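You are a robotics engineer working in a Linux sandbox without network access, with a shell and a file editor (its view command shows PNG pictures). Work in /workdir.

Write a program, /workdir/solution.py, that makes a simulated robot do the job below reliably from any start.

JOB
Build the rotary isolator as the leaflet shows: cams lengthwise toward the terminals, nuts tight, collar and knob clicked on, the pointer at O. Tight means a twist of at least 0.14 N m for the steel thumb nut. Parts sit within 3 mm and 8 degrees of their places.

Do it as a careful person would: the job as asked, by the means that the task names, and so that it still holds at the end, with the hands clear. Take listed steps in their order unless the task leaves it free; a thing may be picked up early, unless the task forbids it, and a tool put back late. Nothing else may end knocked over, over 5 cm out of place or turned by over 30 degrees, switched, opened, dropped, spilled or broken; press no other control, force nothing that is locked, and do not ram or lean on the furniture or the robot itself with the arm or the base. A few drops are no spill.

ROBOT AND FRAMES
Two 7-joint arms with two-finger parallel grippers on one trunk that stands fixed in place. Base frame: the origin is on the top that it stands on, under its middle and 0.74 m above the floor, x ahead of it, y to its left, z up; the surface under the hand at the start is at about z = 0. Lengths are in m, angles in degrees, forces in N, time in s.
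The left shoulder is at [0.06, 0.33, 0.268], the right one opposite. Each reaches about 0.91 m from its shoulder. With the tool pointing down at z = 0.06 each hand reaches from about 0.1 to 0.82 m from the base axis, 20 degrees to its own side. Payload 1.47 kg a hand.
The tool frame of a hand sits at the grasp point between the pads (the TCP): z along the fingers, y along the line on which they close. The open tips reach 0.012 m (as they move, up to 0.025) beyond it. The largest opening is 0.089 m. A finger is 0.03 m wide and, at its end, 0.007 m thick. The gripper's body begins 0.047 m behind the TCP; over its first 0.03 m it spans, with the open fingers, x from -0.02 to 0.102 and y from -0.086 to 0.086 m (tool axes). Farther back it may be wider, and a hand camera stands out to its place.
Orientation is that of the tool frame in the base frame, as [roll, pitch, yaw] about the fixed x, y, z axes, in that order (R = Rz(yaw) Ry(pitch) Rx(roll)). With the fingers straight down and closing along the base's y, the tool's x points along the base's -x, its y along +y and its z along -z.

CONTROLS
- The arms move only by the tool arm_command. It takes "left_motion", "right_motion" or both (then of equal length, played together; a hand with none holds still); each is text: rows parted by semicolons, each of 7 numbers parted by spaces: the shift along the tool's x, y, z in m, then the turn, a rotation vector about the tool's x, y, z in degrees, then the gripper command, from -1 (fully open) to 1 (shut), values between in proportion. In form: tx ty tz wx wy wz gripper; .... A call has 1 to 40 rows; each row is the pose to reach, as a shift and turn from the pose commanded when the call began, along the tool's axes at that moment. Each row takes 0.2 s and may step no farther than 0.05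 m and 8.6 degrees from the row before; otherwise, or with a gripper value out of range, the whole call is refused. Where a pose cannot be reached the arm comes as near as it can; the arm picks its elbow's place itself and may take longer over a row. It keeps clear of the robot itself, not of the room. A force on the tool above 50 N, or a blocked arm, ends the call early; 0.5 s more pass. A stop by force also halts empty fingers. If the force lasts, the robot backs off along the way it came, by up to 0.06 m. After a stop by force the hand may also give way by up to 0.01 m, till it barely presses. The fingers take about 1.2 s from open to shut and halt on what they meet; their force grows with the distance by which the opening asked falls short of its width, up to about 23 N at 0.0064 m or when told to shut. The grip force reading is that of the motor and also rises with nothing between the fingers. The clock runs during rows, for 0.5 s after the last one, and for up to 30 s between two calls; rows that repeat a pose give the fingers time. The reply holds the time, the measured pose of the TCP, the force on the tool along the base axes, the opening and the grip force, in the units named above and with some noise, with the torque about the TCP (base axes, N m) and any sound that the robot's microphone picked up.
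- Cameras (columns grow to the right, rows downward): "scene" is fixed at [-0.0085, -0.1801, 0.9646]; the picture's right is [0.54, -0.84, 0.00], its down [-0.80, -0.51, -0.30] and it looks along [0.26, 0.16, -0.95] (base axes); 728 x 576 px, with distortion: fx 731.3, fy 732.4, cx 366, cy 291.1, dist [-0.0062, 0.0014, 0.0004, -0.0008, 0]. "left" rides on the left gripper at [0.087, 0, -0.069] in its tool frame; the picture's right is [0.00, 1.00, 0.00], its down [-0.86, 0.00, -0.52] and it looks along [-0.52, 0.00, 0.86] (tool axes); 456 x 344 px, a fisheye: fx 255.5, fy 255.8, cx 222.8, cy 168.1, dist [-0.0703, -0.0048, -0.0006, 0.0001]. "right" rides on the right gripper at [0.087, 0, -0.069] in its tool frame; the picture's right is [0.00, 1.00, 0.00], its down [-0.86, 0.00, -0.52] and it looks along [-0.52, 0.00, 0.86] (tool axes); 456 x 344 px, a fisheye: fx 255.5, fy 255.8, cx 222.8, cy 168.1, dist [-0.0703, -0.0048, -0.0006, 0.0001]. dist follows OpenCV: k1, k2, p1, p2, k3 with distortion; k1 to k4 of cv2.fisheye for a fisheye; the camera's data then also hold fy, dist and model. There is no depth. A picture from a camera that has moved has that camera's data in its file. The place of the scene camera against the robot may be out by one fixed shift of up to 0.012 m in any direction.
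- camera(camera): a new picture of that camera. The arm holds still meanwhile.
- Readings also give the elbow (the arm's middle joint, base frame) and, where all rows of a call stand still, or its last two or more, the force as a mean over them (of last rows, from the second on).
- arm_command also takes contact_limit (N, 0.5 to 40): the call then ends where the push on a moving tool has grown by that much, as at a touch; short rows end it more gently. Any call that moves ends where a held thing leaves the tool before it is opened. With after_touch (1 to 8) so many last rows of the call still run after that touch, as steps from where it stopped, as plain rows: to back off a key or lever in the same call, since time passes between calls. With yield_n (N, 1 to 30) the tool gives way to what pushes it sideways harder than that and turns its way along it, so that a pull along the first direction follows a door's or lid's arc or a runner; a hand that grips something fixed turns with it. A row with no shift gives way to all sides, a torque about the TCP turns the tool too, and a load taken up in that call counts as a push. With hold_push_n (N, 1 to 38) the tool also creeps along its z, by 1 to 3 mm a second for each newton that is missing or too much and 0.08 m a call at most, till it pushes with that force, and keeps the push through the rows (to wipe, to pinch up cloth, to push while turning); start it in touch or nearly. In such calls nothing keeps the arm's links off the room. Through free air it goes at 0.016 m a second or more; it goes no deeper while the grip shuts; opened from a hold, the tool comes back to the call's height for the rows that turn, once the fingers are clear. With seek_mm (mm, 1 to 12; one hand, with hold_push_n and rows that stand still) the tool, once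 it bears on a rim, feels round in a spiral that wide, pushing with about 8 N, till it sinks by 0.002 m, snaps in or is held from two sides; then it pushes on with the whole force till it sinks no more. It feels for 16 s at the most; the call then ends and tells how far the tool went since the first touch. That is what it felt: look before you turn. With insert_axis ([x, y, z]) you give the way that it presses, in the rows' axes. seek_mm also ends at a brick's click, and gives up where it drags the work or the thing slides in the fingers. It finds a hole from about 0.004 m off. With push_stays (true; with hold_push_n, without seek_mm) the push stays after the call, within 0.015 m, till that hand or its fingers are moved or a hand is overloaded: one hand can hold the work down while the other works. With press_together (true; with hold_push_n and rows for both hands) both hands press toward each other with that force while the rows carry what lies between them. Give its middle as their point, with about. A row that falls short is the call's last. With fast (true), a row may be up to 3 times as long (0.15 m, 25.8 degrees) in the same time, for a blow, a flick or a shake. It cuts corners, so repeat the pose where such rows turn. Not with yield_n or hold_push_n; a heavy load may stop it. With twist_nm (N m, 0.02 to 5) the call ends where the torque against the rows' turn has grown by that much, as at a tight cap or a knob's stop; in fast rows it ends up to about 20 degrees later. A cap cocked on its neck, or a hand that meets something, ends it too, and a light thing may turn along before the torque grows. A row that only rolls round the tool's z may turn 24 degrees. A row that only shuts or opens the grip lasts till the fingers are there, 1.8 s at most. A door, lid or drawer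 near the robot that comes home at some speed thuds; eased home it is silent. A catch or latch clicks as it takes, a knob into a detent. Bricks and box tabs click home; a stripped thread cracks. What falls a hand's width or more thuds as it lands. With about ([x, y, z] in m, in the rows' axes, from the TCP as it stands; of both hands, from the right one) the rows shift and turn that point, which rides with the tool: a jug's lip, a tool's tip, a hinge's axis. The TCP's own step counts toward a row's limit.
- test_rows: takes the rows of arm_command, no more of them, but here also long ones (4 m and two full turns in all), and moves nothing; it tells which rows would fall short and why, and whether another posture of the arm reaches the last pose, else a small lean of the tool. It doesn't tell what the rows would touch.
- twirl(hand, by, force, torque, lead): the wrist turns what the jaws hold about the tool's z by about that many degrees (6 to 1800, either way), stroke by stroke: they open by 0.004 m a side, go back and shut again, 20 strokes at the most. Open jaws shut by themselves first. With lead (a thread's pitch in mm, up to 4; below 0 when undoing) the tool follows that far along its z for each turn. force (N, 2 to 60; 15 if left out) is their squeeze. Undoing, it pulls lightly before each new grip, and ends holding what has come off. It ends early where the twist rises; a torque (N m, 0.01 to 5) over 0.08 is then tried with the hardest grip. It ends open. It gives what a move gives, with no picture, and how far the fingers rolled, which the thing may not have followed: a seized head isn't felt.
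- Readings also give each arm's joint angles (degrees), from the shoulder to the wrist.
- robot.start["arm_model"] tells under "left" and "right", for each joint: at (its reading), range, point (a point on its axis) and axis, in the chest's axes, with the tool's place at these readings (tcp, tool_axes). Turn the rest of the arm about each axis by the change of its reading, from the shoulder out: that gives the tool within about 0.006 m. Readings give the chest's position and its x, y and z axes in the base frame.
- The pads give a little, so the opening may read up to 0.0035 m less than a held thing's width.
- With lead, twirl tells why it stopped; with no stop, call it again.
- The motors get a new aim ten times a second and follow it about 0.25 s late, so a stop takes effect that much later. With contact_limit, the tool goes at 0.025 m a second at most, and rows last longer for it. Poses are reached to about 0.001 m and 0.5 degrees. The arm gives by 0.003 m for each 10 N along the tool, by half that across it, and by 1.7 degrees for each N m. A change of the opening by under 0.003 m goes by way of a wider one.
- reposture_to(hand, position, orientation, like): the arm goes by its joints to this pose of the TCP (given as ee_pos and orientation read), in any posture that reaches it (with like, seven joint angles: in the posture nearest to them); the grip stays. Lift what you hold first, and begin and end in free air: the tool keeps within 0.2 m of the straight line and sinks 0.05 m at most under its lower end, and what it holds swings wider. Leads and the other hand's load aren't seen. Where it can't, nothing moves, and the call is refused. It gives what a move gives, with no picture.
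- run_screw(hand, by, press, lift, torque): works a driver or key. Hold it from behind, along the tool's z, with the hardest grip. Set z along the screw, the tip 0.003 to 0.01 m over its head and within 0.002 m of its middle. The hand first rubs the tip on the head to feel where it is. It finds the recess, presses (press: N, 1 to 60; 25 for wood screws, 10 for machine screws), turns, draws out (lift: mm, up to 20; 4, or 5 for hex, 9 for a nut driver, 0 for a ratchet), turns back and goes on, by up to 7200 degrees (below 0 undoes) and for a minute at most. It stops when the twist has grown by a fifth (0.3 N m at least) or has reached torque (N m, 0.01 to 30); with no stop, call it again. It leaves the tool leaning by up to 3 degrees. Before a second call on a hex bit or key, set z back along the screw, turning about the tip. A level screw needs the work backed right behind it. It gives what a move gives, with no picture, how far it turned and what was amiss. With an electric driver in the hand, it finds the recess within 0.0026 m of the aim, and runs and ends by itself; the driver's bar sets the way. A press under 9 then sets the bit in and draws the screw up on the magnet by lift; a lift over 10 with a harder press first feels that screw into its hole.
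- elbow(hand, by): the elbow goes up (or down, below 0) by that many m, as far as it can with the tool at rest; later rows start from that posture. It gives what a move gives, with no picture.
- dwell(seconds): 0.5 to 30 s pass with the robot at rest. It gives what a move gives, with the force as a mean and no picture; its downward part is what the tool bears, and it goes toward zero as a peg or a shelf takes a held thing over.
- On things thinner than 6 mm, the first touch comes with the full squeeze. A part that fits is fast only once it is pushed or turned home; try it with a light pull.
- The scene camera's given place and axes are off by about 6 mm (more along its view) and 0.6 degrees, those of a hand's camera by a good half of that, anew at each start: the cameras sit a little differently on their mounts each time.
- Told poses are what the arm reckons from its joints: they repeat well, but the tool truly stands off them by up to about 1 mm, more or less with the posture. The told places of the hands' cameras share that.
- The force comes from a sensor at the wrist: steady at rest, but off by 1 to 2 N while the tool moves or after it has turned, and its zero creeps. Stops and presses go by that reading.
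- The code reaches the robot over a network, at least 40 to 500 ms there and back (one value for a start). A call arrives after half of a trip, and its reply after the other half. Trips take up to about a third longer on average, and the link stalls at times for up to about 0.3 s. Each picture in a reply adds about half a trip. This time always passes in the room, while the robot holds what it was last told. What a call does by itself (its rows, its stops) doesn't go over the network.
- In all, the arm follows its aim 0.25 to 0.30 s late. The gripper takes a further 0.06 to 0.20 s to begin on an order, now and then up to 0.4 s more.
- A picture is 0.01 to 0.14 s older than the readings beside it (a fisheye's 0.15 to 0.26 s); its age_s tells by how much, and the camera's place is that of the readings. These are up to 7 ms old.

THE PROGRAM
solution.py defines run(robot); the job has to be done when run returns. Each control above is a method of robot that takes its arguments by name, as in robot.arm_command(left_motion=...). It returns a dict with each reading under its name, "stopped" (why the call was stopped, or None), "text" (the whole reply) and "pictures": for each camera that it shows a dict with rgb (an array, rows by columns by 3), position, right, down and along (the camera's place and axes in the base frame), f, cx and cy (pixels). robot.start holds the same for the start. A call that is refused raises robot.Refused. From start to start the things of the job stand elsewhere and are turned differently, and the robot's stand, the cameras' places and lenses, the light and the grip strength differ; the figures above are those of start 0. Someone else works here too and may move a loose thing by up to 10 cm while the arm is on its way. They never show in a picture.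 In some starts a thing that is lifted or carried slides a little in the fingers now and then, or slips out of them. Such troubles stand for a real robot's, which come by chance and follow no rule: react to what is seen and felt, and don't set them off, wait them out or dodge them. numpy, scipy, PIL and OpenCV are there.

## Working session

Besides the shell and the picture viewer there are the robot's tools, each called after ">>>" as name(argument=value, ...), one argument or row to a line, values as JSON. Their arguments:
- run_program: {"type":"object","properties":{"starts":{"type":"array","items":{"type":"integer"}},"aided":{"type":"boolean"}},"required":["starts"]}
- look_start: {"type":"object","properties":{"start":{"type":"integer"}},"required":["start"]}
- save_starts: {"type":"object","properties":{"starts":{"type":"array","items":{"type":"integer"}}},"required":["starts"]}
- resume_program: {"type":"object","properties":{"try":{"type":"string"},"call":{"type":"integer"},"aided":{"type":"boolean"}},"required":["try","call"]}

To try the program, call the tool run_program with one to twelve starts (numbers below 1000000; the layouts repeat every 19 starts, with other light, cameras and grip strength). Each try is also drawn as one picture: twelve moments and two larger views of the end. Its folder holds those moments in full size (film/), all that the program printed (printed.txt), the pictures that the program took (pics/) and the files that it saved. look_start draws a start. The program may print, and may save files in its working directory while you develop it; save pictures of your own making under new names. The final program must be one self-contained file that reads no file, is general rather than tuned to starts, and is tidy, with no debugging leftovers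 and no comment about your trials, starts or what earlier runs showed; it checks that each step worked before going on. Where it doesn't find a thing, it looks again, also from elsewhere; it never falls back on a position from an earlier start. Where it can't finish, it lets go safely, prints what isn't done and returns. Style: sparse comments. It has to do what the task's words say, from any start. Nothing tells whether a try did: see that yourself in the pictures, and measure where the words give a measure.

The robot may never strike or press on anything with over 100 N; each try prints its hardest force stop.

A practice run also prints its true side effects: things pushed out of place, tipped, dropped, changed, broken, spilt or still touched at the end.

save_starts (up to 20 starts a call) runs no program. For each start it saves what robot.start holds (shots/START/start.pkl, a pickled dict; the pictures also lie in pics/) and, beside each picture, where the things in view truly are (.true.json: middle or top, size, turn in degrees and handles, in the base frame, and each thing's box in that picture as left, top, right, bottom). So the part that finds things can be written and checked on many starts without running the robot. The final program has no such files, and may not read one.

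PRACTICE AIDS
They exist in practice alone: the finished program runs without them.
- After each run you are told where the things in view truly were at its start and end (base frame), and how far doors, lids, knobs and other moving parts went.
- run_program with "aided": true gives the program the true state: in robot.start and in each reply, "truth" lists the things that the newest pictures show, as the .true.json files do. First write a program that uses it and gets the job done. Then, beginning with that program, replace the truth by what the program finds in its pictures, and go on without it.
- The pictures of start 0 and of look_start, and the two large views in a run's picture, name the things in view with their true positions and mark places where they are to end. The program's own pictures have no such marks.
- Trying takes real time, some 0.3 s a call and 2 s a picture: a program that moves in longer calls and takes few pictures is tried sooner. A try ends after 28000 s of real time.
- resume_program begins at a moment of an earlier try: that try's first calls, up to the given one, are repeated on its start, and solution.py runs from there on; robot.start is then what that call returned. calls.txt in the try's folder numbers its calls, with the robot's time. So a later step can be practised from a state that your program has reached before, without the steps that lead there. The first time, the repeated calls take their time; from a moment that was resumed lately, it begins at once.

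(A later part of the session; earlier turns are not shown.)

```bash
cd /workdir/dev; wc -l *.py; cat f_job.py
```

```text
    22 _resume.py
    57 a_head.py
    90 b_shapes.py
   156 c_view.py
    24 cam0.py
   225 d_find.py
    70 d_parts.py
   187 d_tumble.py
   231 e_arm.py
   121 e_stray.py
     4 ed.py
   692 f_job.py
    58 h1.py
    14 h2.py
    64 h3.py
    32 h4.py
    33 h5.py
    20 h6.py
    24 h7.py
    20 h8.py
    11 h9.py
    26 lib0.py
    59 lib1.py
     7 m1.py
    10 m2.py
    19 m3.py
    19 m4.py
    12 m5.py
    35 m6.py
    28 m7.py
    17 mkresume.py
    28 n1.py
    26 n2.py
    33 r1.py
    22 r2.py
    15 t1.py
    19 t10.py
     9 t11.py
    14 t12.py
    13 t13.py
    10 t14.py
    14 t15.py
    24 t16.py
     9 t17.py
    13 t18.py
    22 t19.py
    22 t2.py
    42 t20.py
    10 t21.py
     6 t22.py
    26 t23.py
     8 t24.py
    31 t25.py
    11 t26.py
    22 t27.py
    10 t28.py
    12 t29.py
     9 t3.py
    16 t30.py
    23 t31.py
    17 t32.py
    37 t33.py
    16 t34.py
    25 t35.py
    31 t36.py
     9 t37.py
    33 t38.py
    13 t39.py
    19 t4.py
    25 t40.py
    15 t41.py
    23 t42.py
    12 t5.py
    31 t6.py
    18 t7.py
    20 t8.py
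    13 t9.py
    24 util.py
   105 z_debug.py
  3392 total
# ---------------------------------------------------------------- the job

class Again(Trouble):
    """The part has to be taken afresh."""


class Slipped(Again):
    """The part has left the hand."""


class Hold:
    """Where a part sits in the hand, and how far it has slid toward the tips since it was taken."""

    def __init__(self, arm, kind, shape, pose):
        self.arm, self.kind, self.shape = arm, kind, shape
        self.offset, self.spin = (pose[:3] - arm.at) @ arm.axes, arm.axes.T @ turn(*pose[3:])
        self.facing, self.lean, self.gap = bearing(self.spin[1]) + 90, lean_of(self.spin.T), arm.gap
        self.slide, self.first_sight = 0.0, None

    def pose(self):
        return pose_of(self.arm.at + self.arm.axes @ self.offset - self.slide * UP, self.arm.axes @ self.spin)

    def points(self, axes):
        """The part's walls, from the TCP of a tool with these axes."""
        return (self.shape.skin @ self.spin.T + self.offset) @ axes.T - self.slide * UP

    def travel_z(self):
        leans = (self.arm.here[4], np.clip(self.lean, *LEANS))
        return max(TRAVEL_Z, *(0.112 - self.points(tool_axes(0, lean))[:, 2].min() for lean in leans))

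    def resting(self, spot, heading, lean):
        """The station that sets the part on the mat."""
        axes = tool_axes(heading, lean)
        points = self.points(axes)
        z = max(-points[:, 2].min(), 2.5 * MM + pad_drop(lean) - finger_reach(self.gap) * axes[2, 2])
        return station(spot - points.mean(axis=0), heading, z, lean)

    def station(self, pose):
        heading = pose[3] + self.facing
        point = pose[:3] + self.slide * UP - tool_axes(heading, self.lean) @ self.offset
        return station(point, heading, lean=self.lean)

    def memorise(self):
        """Notes how the camera sees the part while it is still where it was gripped."""
        expected = self.pose()
        pose = fit(self.shape, [self.arm.look()], expected, (1 * MM, 1 * MM, 1 * MM, 2, 2, 2), (2.5, 1.5))[0]
        self.first_sight = (pose[:3] - expected[:3]) @ self.arm.axes, pose[3:] - expected[3:]

    def watch(self, others=()):
        """Measures the slide anew, and tells whether the part still sits level and firm."""
        if not self.first_sight:
            return True
        view, (shift, twist) = self.arm.look(), self.first_sight
        expected = self.pose() + [*(self.arm.axes @ shift), *twist]
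        fits = [fit(self.shape, [view], expected - [0, 0, by * MM, 0, 0, 0], (0, 0, 2 * MM, 0, 0, 0), (2.5, 1.5), others)
                for by in (0, 2.5, 5, 7.5, 10, 12.5, -2.5)]
        pose = max(fits, key=lambda found: found[1] - 8 * abs(found[0][2] - expected[2])
                   + (0.3 * mark_strength(view, KNOB, found[0]) if self.shape is KNOB else 0))[0]
        tilted, score = fit(self.shape, [view], pose, (0.5 * MM, 0.5 * MM, 1 * MM, 2, 4, 4), (2.5, 1.5), others)
        if score > 0.4 and abs(expected[2] - pose[2]) > 1.2 * MM:
            self.slide += expected[2] - pose[2]
        return score > 0.35 and np.abs(tilted - pose)[4:].max() < 5


class Grasp:
    def __init__(self, arm, kind, grip, flip, lean):
        self.arm, self.kind, self.grip, self.flip, self.lean = arm, kind, grip, flip, lean
        self.width = grip[3] * MM
        self.opening = self.width + 15 * MM
        self.fetch = lean != 0 or grip != kind.grips[0]
        # Off the middle only one corner of the pads bears; a raised one passes over the thin plate.
        outward = unit(grip[2] + flip)[:2] @ grip[:2]
        self.glancing = kind.shape is PLATE and abs(outward) > 20 and lean * np.sign(outward) > 6

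    def station(self, pose):
        heading = pose[3] + self.grip[2] + self.flip
        tips = max(self.kind.tips, max(self.kind.tips - 3 * MM, 2 * MM) + pad_drop(self.lean))
        middle = placed(np.array([self.grip[0] * MM, self.grip[1] * MM, tips]), pose)
        return station(middle - finger_reach(self.width) * tool_axes(heading, self.lean)[:, 2], heading, lean=self.lean)


# Per step: the part, its seat along the studs' line and its height there, and the height where it first meets a post.
STEPS = [("spindle", 0, 8, 20), ("cam", 0, 20, 92), ("brown wafer", 0, 20, 78), ("cam", 0, 34, 92),
         ("black wafer", 0, 34, 78), ("cam", 0, 48, 92), ("grey wafer", 0, 48, 78), ("top plate", 0, 62, 78),
         ("bush", 0, 62, 92), ("nut", STUD_SPAN, 70, 78), ("nut", -STUD_SPAN, 70, 78),
         ("collar", 0, 70, 92), ("knob", 0, 81.3, 92)]

# Offsets to try when a part lands on a rim, in mm along and across the pads.
PROBES = [(0, 0), (1.2, 0), (-1.2, 0), (0, 1.2), (0, -1.2), (1.4, 1.4), (-1.4, 1.4), (-1.4, -1.4), (1.4, -1.4),
          (2.7, 0), (-2.7, 0)]

THREAD_START, THREAD_PITCH = 75.8 * MM, 1 * MM
SNUG, TIGHT, HARDEST = 0.12, 0.15, 0.24  # N m

# Places for the left hand to look from, as (x, y, z, heading, lean); mirrored for the right.
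LOOKOUTS = [(0.30, 0.38, 0.22, 0, 0), (0.22, 0.16, 0.22, 0, 0), (0.19, 0.10, 0.21, -125, 10),
            (0.42, 0.30, 0.22, -160, 10), (0.36, 0.06, 0.22, 180, 10)]
MORE_LOOKOUTS = [(0.44, 0.14, 0.20, 180, 5), (0.21, 0.0, 0.24, -90, 5), (0.40, 0.44, 0.20, -120, 5),
                 (0.24, 0.46, 0.20, -60, 5), (0.33, 0.25, 0.24, -90, 5), (0.13, 0.10, 0.20, -30, 5),
                 (0.22, 0.06, 0.22, -160, 10)]


class Job:
    def __init__(self, robot):
        self.robot = robot
        self.bench = Bench()
        self.arms = [Arm(robot, name, self.bench) for name in ("right", "left")]
        self.wanted = [name for name, *_ in STEPS]
        self.base = {}
        self.hold = None
        self.astray = None

    def use(self, arm):
        for other in self.arms:
            if other is not arm or abs(arm.joints[2]) > 75 and not self.hold:
                other.park()
        return arm

    def kinds(self):
        return [KINDS[name] for name in dict.fromkeys(self.wanted)]

    # ---- looking

    def view_from(self, arm, lookout):
        x, y, z, heading, lean = lookout
        stop = station((x, arm.side * y, z), arm.side * heading, lean=lean)
        if not self.use(arm).reaches([stop], FULL_GAP):
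            return None
        arm.go(stop, opening=FULL_GAP, within=10 * MM)
        return arm.look()

    def scan(self, view, kinds):
        if view:
            self.bench.scan(view, view.eye - 0.06 * view.tool_axes[:, 0], 0.28, kinds)

    def lookouts(self, near):
        places = [(arm, lookout) for lookout in LOOKOUTS + MORE_LOOKOUTS for arm in self.arms]
        return sorted(places, key=lambda p: distance(near, (p[1][0], p[0].side * p[1][1])) + 0.1 * (p[0].side * near[1] < 0))

    def find(self, kind):
        places = self.lookouts(self.bench.last_place[kind])
        while places and not self.bench.best(kind):
            self.scan(self.view_from(*places.pop(0)), self.kinds() + [kind] * (kind.name == "base"))
        return self.bench.best(kind)

    def calibrate(self, arm, rough):
        """Finds the base as this arm reckons it, and how its camera sits, from views all round it."""
        views = []
        for heading, back in ((180, 0.025), (90, 0.05), (0, 0), (-90, 0)):
            stop = station(rough[:3] - back * unit(180), -arm.side * heading, 0.13)
            if self.use(arm).reaches([stop], FULL_GAP):
                arm.go(stop, opening=FULL_GAP)
                views.append(arm.look())
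        if len(views) < 3:
            raise Trouble("the base is out of reach")
        pose, score = fit_with_mount(BASE, views, rough, arm.mount)
        if score < 0.5:
            raise Trouble("the base was not seen clearly")
        return max((pose, pose + [0, 0, 0, 180, 0, 0]), key=lambda p: self.lettering(views, p))

    @staticmethod
    def lettering(views, pose):
        """How much print shows where the base has its FRONT label."""
        line = placed(LABEL, pose)
        return np.mean([np.abs(np.diff(np.log(view.sample(view.project(line))[:, 1].clip(0) + 8))).mean()
                        for view in views if view.shows(line).all() and not BASE.hides(line, pose, view.eye).any()]
                       or [0])

    def survey(self):
        for arm in self.arms:
            arm.park()
        for arm in self.arms[::-1]:
            views = [view for view in [self.view_from(arm, lookout) for lookout in LOOKOUTS] if view]
            if not self.base:
                self.scan(views[-1], [KINDS["base"]])
                if not self.find(KINDS["base"]):
                    raise Trouble("the base was not found")
                rough = self.bench.best(KINDS["base"]).pose
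            rough = self.base[arm] = self.calibrate(arm, rough)
            self.bench.loose = [thing for thing in self.bench.loose if thing.kind.name != "base"]
            self.bench.fixed = [(BASE, rough)]
            for view in views:
                view.remount(arm.mount)
                self.scan(view, self.kinds())

    # ---- picking up and putting down

    def plan(self, thing, refused):
        obstacles = self.bench.obstacles(but=thing)
        obstacles = obstacles[np.linalg.norm(obstacles[:, :2] - thing.pose[:2], axis=1) < 0.17]
        step = 90 if thing.kind.name == "spindle" else 180 if thing.shape.period or thing.shape.marks else 15
        options = []
        for arm, grip, flip, lean in product(self.arms, thing.kind.grips, range(0, 360, step), (0, 6, 12, 18, -10, -18)):
            grasp = Grasp(arm, thing.kind, grip, flip, lean)
            stop = grasp.station(thing.pose)
            if arm.strain(stop) == np.inf or grasp.glancing or grasp.fetch and thing.kind.name == "spindle":
                continue
            spare = room(stop, grasp.opening, obstacles)
            cost = (arm.strain(stop) + 5 * grasp.fetch + max(0.1 * lean, -0.3 * lean) + 300 * max(0, 0.012 - spare)
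                    + 15 * (spare < 2 * MM) + 8 * sum(a is arm and np.allclose(s, stop, atol=0.01) for a, s in refused))
            options.append((cost, grasp, stop))
        for _, grasp, stop in sorted(options, key=lambda option: option[0])[:60]:
            nearer = stop - [*(6 * MM * unit(grasp.arm.outward(stop))), 0, 0]
            if self.use(grasp.arm).reaches([*overhead(stop, TRAVEL_Z), stop, nearer], grasp.opening):
                return grasp
        raise Trouble("the %s is out of reach" % thing.kind.name)

    def confirm(self, thing, view):
        """Finds a thing again from above, as it may have been moved; None unless it lies as it did."""
        self.bench.loose.remove(thing)
        self.bench.scan(view, thing.pose, 0.17, self.kinds())
        if not any(thing.overlaps(other) for other in self.bench.loose):
            pose, score = fit(thing.shape, [view], thing.pose, FLAT)
            if score > 0.6:
                self.bench.loose.append(Thing(thing.kind, pose, thing.quality))
        period = 360 if thing.shape.marks else thing.shape.period
        for new in self.bench.loose:
            turned = wrap(new.pose[3] - thing.pose[3], period) if period else 0
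            if new.kind is thing.kind and distance(new.pose, thing.pose) < 15 * MM and abs(turned) < 12:
                new.pose[3] = thing.pose[3] + turned
                return new
        return None

    def grab(self, thing, grasp):
        """One attempt to take a part from where it lies; tells whether the hand has it."""
        arm = grasp.arm
        arm.go(*overhead(grasp.station(thing.pose), TRAVEL_Z), opening=FULL_GAP)
        above = arm.look()
        thing = self.confirm(thing, above)
        if thing is None or not arm.reaches([grasp.station(thing.pose)], grasp.opening):
            return False
        stop = raised(grasp.station(thing.pose), thing.shape.height + 0.034)
        arm.go(stop, opening=max(grasp.opening, 0.06), contact_limit=6)
        close = arm.look()
        pose, score = fit(thing.shape, [close], thing.pose, FLAT)
        if score < 0.4 or distance(pose, thing.pose) > 4 * MM:
            self.bench.loose.remove(thing)
            return False
        pose = fit(thing.shape, [above, close], pose, (2 * MM, 2 * MM, 0.5 * MM, 3, 0, 0), (2, 1.5))[0]
        pose[2] = 0
        stop = grasp.station(pose)
        arm.go(raised(stop, thing.shape.height + 0.029), opening=grasp.opening)
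        if arm.feel(stop, 5, 4 * MM) or np.linalg.norm(arm.at - stop[:3]) > 2.5 * MM:
            return False
        arm.grip(0)
        if abs(arm.gap - grasp.width) > (5 if grasp.fetch else 2.5) * MM:
            arm.grip(grasp.opening)
            return False
        self.take(grasp, thing, pose)
        return True

    def take(self, grasp, thing, pose):
        """Notes a gripped part, which the jaws have centred and squared."""
        arm, shape = grasp.arm, thing.shape
        self.bench.loose.remove(thing)
        self.bench.vacate(shape, pose)
        if shape is SPINDLE_IN_STAND:
            self.bench.fixed.append((STAND, pose.copy()))
            shape, pose[2] = SPINDLE, SPINDLE_FOOT
        pose[:3] += arm.axes[:, 1] * ((arm.at - grasp.station(pose)[:3]) @ arm.axes[:, 1])
        if shape is not CAM:
            pose[3] = arm.heading - grasp.grip[2] - grasp.flip
        self.hold = Hold(arm, thing.kind, shape, pose)
        self.hold.memorise()

    def check_grip(self):
        hold, arm = self.hold, self.hold.arm
        if arm.gap < hold.gap - 4 * MM:
            arm.grip(0)
            if arm.gap < 10 * MM:
                self.lose(hold)
            hold.gap, hold.first_sight = arm.gap, None
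            raise Again("the %s shifted in the fingers" % hold.kind.name)

    def lose(self, hold):
        self.hold, self.astray = None, hold.pose()[:3]
        if hold.shape is SPINDLE and distance(self.astray, self.stand()) < 6 * MM:
            self.astray = None
            self.refill_stand()
        hold.arm.grip(hold.gap + 7 * MM)
        hold.arm.rise(HIGH_Z)
        raise Slipped("the %s slipped out of the fingers" % hold.kind.name)
< truncated lines 363-439 >
... SPINDLE_IN_STAND)
        self.astray = thing.pose[:3]

    def pick(self, kind):
        refused = []
        for _ in range(16):
            if self.astray is not None:
                self.retrieve(kind, cramped=len(refused) == 10)
            if self.hold:
                return self.lift()
            thing = self.find(kind)
            if not thing:
                self.astray = self.bench.last_place[kind][:3]
                continue
            grasp = self.plan(thing, refused)
            attempt = (grasp.arm, grasp.station(thing.pose))
            try:
                held = self.grab(thing, grasp)
            except Halted:
                held = False
            if held and grasp.fetch:
                self.let_go()
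            elif not held:
                refused.append(attempt)
                grasp.arm.rise()
                if len(refused) % 5 == 0:
                    self.doubt(thing)
        raise Trouble("the %s could not be picked up" % kind.name)

    # ---- getting back a part that has fallen

    def circle(self, spot, lowest, margin):
        """Views of a spot from three sides, each from as low as leaves the hand a margin."""
        arm = min(self.arms, key=lambda arm: 0.05 * arm.parked - arm.side * spot[1])
        obstacles = self.bench.obstacles()
        for twist in (0, 110, -110):
            for share, back in ((1, 0.025), (1, -0.03), (0.6, -0.04), (0.3, -0.09)):
                heading = arm.outward(spot) + share * twist
                stop = station(spot - back * unit(heading), heading, lowest)
                while stop[2] < HIGH_Z and room(stop, FULL_GAP, obstacles) < margin:
                    stop[2] += 0.01
                above = raised(stop, HIGH_Z)
                if room(stop, FULL_GAP, obstacles) > 15 * MM and self.use(arm).reaches([above, stop], FULL_GAP):
                    arm.go(above, opening=FULL_GAP, within=10 * MM)
                    if stop[2] < HIGH_Z and arm.feel(stop, 5):
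                        arm.rise(arm.at[2] + 0.02)
                    view = arm.look()
                    arm.rise(HIGH_Z)
                    yield view
                    break

    def leads(self, kind, near):
        """Places where a lost part may lie, each with how far round it to search."""
        seen = []

        def news(views):
            for view in filter(None, views):
                self.scan(view, [])
                for spot in Clues(view, kind, self.bench).spots(kind.solid, near)[:3]:
                    afar = np.hypot(*spot[:2]) > 0.1 and all(distance(spot, arm.shoulder) > 0.1 for arm in self.arms)
                    if afar and all(distance(spot, other) > 15 * MM for other in seen):
                        seen.append(spot)
                        yield spot, 15 * MM + 0.5 * kind.solid.radius

        yield from news(self.circle(near, HIGH_Z, 0))
        yield near, 45 * MM
        yield self.base[self.arms[0]][:3], 75 * MM
        yield from news(self.view_from(*place) for place in self.lookouts(near))
        yield from ((pose[:3], shape.radius + 10 * MM) for shape, pose in self.bench.known()[::-1] if pose[2] == 0)

    def inspect(self, kind, spot, spread, misses):
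        radius = kind.solid.radius
        views = list(self.circle(spot, 0.04 + max(1.6 * radius, spread), radius + 8 * MM))
        if len(views) < 2:
            return None
        things = plainly_seen(views, spot, self.kinds())
        for thing in things[::-1]:
            if not any(other.kind is kind and other.overlaps(thing) for other in things):
                self.bench.enter(thing)
        return Stray(kind, views, self.bench, spot, spread, misses)

    def search(self, kind, misses):
        """The likeliest sighting of a lost part."""
        found = []
        for spot, spread in self.leads(kind, self.astray):
            stray = self.inspect(kind, spot, spread, misses)
            if stray and stray.match > 0.12 and (spread > 40 * MM or distance(stray.middle, spot) > 20 * MM):
                stray = self.inspect(kind, stray.middle, 10 * MM, misses)
            if stray and stray.match > 0.22 and stray.score > 0.14:
                stray.score -= discount(stray.middle, misses)
                found.append(stray)
                if stray.score > 0.27:
                    break
        if not found:
            raise Trouble("the %s was not found" % kind.name)
        return max(found, key=lambda stray: stray.score)

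    def plan_for_stray(self, stray, refused):
        self.bench.bare |= np.linalg.norm(self.bench.cells - stray.middle * [1, 1, 0], axis=2) < stray.kind.solid.radius
        options = [(grip.cost + arm.strain(grip.stop) + 8 * sum(arm is a and is_like(grip.stop, s) for a, s in refused),
                    arm, grip) for grip, arm in product(stray.grips(self.bench.obstacles()), self.arms)]
        beyond = []
        for cost, arm, grip in sorted(options, key=lambda option: option[0]):
            if cost == np.inf or len(beyond) > 60:
                break
            if not any(arm is a and is_like(grip.stop, s) for a, s in beyond):
                if self.use(arm).reaches(overhead(grip.stop, HIGH_Z) + [grip.stop], grip.opening):
                    return arm, grip
                beyond.append((arm, grip.stop))
        return None, None

    def seize(self, stray, arm, grip):
        """One attempt to lift a tumbled part; tells whether the hand has it."""
        stop = grip.stop
        arm.go(*overhead(stop, HIGH_Z), opening=grip.opening)
        if not arm.feel(raised(stop, stop[2] + stray.top - stray.middle[2] + 0.03), 5):
            arm.feel(stop, 5)
        if arm.at[2] < stop[2] + 4 * MM:
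            arm.grip(0)
            if 3.5 * MM < arm.gap < grip.width + 7 * MM:
                middle = stray.middle + arm.axes[:, 1] * ((arm.at - stray.middle) @ arm.axes[:, 1])
                pose = pose_of(middle - grip.spin[:, 2] * grip.shape.height / 2, grip.spin)
                self.hold, self.astray = Hold(arm, stray.kind, grip.shape, pose), None
                stuck = arm.feel(raised(arm.here, max(0.1, stop[2] + 0.04)), 12, 5 * MM)
                self.check_grip()
                if not stuck:
                    return True
                self.hold, self.astray = None, stray.middle
            arm.grip(grip.opening)
        arm.rise(HIGH_Z)
        return False

    def retrieve(self, kind, cramped):
        """Stands a fallen or cramped part on bare mat, in as many grips as it takes; the spindle stays in the hand."""
        refused, misses = [], []
        while len(refused) < 12 and len(misses) < 9:
            stray = self.search(kind, misses)
            self.astray, thing = stray.middle, None if cramped else stray.at_rest()
            if thing:
                self.astray = None
                return self.bench.enter(thing)
            arm, grip = self.plan_for_stray(stray, refused)
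            if not grip:
                misses += [stray.middle] * 3
                continue
            refused.append((arm, grip.stop))
            if not self.seize(stray, arm, grip):
                misses.append(stray.middle)
            elif grip.shape is SPINDLE:
                return
            else:
                cramped = False
                self.let_go()
        raise Trouble("the %s could not be gripped and set upright" % kind.name)

    # ---- fitting

    def seat_for(self, across, height):
        """The part's pose on the base, the way round that suits the wrist."""
        hold, base = self.hold, self.base[self.hold.arm]
        point = placed(np.array([across, 0, height]) * MM, base)
        if hold.shape.marks:
            yaws = [base[3]]
        elif hold.shape is SPINDLE:
            yaws = [base[3] + by - hold.facing for by in (90, 270)]
        elif hold.shape.period:
            yaws = [base[3], base[3] + 180]
        else:
            yaws = [base[3] + by - hold.facing for by in (0, 180)]
        yaw = min(yaws, key=lambda y: abs(hold.arm.wrist(hold.station(np.array([*point, y])))))
        return np.array([*point, yaw, 0, 0])

    def work_down(self, seat, slack=2.5 * MM, force=8):
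        """Lowers the part to a pose; where it lands on a rim, it is lifted and tried a little to one side."""
        hold, arm = self.hold, self.hold.arm
        centre, probe, level, probes = seat, seat, np.inf, []
        arm.snapped = False
        arm.feel(hold.station(seat), min(force, 6), 2 * MM)
        while True:
            self.check_grip()
            if arm.snapped or hold.pose()[2] < seat[2] + slack:
                return
            if arm.at[2] < level - 2 * MM:
                centre, level, probes = probe, arm.at[2], list(PROBES)
                hold.watch(self.bench.fixed)
                continue
            if not probes:
                raise Again("the %s did not go on" % hold.kind.name)
            probe = centre + [*(turn(arm.heading) @ [*probes.pop(0), 0] * MM), 0, 0, 0]
            arm.play([raised(stop, arm.at[2] + 2.5 * MM) for stop in (arm.here, hold.station(probe))])
            arm.feel(hold.station(probe), force, 1 * MM)

    def click(self, seat):
        arm = self.hold.arm
        self.work_down(seat, force=12)
        for force in (6, 14, 20):
            arm.feel(raised(arm.here, arm.at[2] - 15 * MM), force, 1 * MM)
            if arm.snapped:
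                return
        raise Again("the %s did not click on" % self.hold.kind.name)

    def screw(self, seat):
        """Starts a nut on its stud and runs it down till it is tight."""
        hold, arm = self.hold, self.hold.arm
        self.work_down(seat + [0, 0, THREAD_START - 1.5 * MM - seat[2], 0, 0, 0], slack=2.7 * MM, force=4)
        self.hold = None
        axis, height = arm.aim.copy(), THREAD_START

        def regrip(wind):
            axis[:] = *seat[:2], max(height, seat[2]) + 3.5 * MM + finger_reach(hold.gap)
            arm.grip(hold.gap + 7 * MM)
            arm.roll(wind, axis)
            arm.grip(0)

        for _ in range(15):
            rolled, snug = arm.roll(-120, axis - THREAD_PITCH * 2 / 3 * UP, twist_nm=SNUG)
            height -= THREAD_PITCH * rolled / 360
            if snug and height < seat[2] + 1.5 * MM:
                for _ in range(3):
                    regrip(40)
                    arm.roll(-30, axis, step=4, twist_nm=HARDEST)
                regrip(40)
                if arm.meets_twist(TIGHT):
                    return
            regrip(120)
            if arm.gap < hold.gap - 4 * MM:
                self.lose(hold)
        arm.grip(hold.gap + 7 * MM)
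        raise Trouble("a nut did not come tight")

    def insert(self, seat, entry):
        hold = self.hold
        self.carry(*overhead(hold.station(seat), hold.travel_z()))
        if not hold.watch():
            hold.first_sight = None
            raise Again("the %s turned in the fingers" % hold.kind.name)
        stop = hold.station(seat)
        self.carry(raised(stop, stop[2] + entry - seat[2] + 5 * MM), within=0.7 * MM)
        self.drive_home(seat)

    def drive_home(self, seat):
        hold = self.hold
        if hold.shape is NUT:
            self.screw(seat)
        elif hold.shape.marks:
            self.click(seat)
        else:
            # Any lower, and the fingers' links would come down on the studs.
            short = 0.031 + finger_reach(hold.gap) - hold.station(seat)[2] if hold.shape is CAM else 0
            self.work_down(seat + [0, 0, max(0.5 * MM, short), 0, 0, 0])
        self.release(hold.arm, 6 * MM)

    def is_seated(self, arm, shape, seat):
        # Glare makes a dark part look smaller, and so lower, than it is; the knob's rim blends with the collar's.
        least, leeway = (0.42, 5 * MM) if shape is KNOB else (0.5, 3 * MM)
        for twist in (0, 60, -60):
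            if twist:
                stop = station(seat, arm.outward(seat) + twist, TRAVEL_Z + 0.015)
                arm.go(stop, opening=FULL_GAP)
            pose, score = fit(shape, [arm.look()], seat, (1 * MM, 1 * MM, 3 * MM, 3, 0, 0), others=self.bench.fixed)
            if score > least and distance(pose, seat) < leeway and -6 * MM < pose[2] - seat[2] < leeway:
                return True
        return False

    def retake(self, hold, seat):
        """Grips a part again that has fallen right onto its seat, but is not fast; tells whether it had."""
        arm, perch, hold.slide = hold.arm, seat.copy(), 0.0
        perch[2] = THREAD_START if hold.shape is NUT else seat[2] + 1.5 * MM
        stop = hold.station(perch)
        arm.go(raised(stop, hold.travel_z()), opening=FULL_GAP)
        if not self.is_seated(arm, hold.shape, perch):
            return False
        arm.go(raised(stop, hold.travel_z()), opening=hold.gap + 12 * MM, within=0.7 * MM)
        if not arm.feel(stop, 5):
            arm.grip(0)
            if abs(arm.gap - hold.gap) < 2.5 * MM:
                self.hold, self.astray = hold, None
                return True
        self.release(arm, 7 * MM)
        return False

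    def try_fitting(self, kind, across, height, entry):
        self.let_go()
        for arm in self.arms:
            arm.rise()
        self.pick(kind)
        hold, seat = self.hold, self.seat_for(across, height)
        arm, shape = hold.arm, hold.shape
        fastens = shape is NUT or shape.marks
        try:
            self.insert(seat, entry * MM)
        except Slipped:
            # The part may have fallen right into its place.
            miss = np.inf if self.astray is None else distance(self.astray, seat)
            if fastens and miss < 30 * MM and self.retake(hold, seat):
                self.drive_home(seat)
            elif fastens or miss > 8 * MM:
                raise
        if not self.is_seated(arm, shape, seat):
            self.astray = seat[:3]
            raise (Trouble if fastens else Again)("the %s is not seen in its place" % kind.name)
        self.astray = None
        self.bench.fixed.append((shape, seat))

    def fit_part(self, name, *place):
        for _ in range(10):
            try:
                return self.try_fitting(KINDS[name], *place)
            except (Again, Halted) as setback:
                print("Trying again: %s." % setback)
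        raise Trouble("the %s could not be fitted" % name)

    def build(self):
        self.survey()
        for step in STEPS[len(STEPS) - len(self.wanted):]:
            self.fit_part(*step)
            self.wanted.pop(0)

    def clear_hands(self):
        for action in (self.let_go, *(arm.rise for arm in self.arms), *(arm.park for arm in self.arms)):
            try:
                action()
            except (Trouble, self.robot.Refused) as trouble:
                print("While clearing the hands: %s." % trouble)


def run(robot):
    job = Job(robot)
    try:
        job.build()
        print("The isolator is built.")
    except (Trouble, robot.Refused) as trouble:
        print("Stopped: %s. Not done: %s." % (trouble, ", ".join(job.wanted)))
    job.clear_hands()
```

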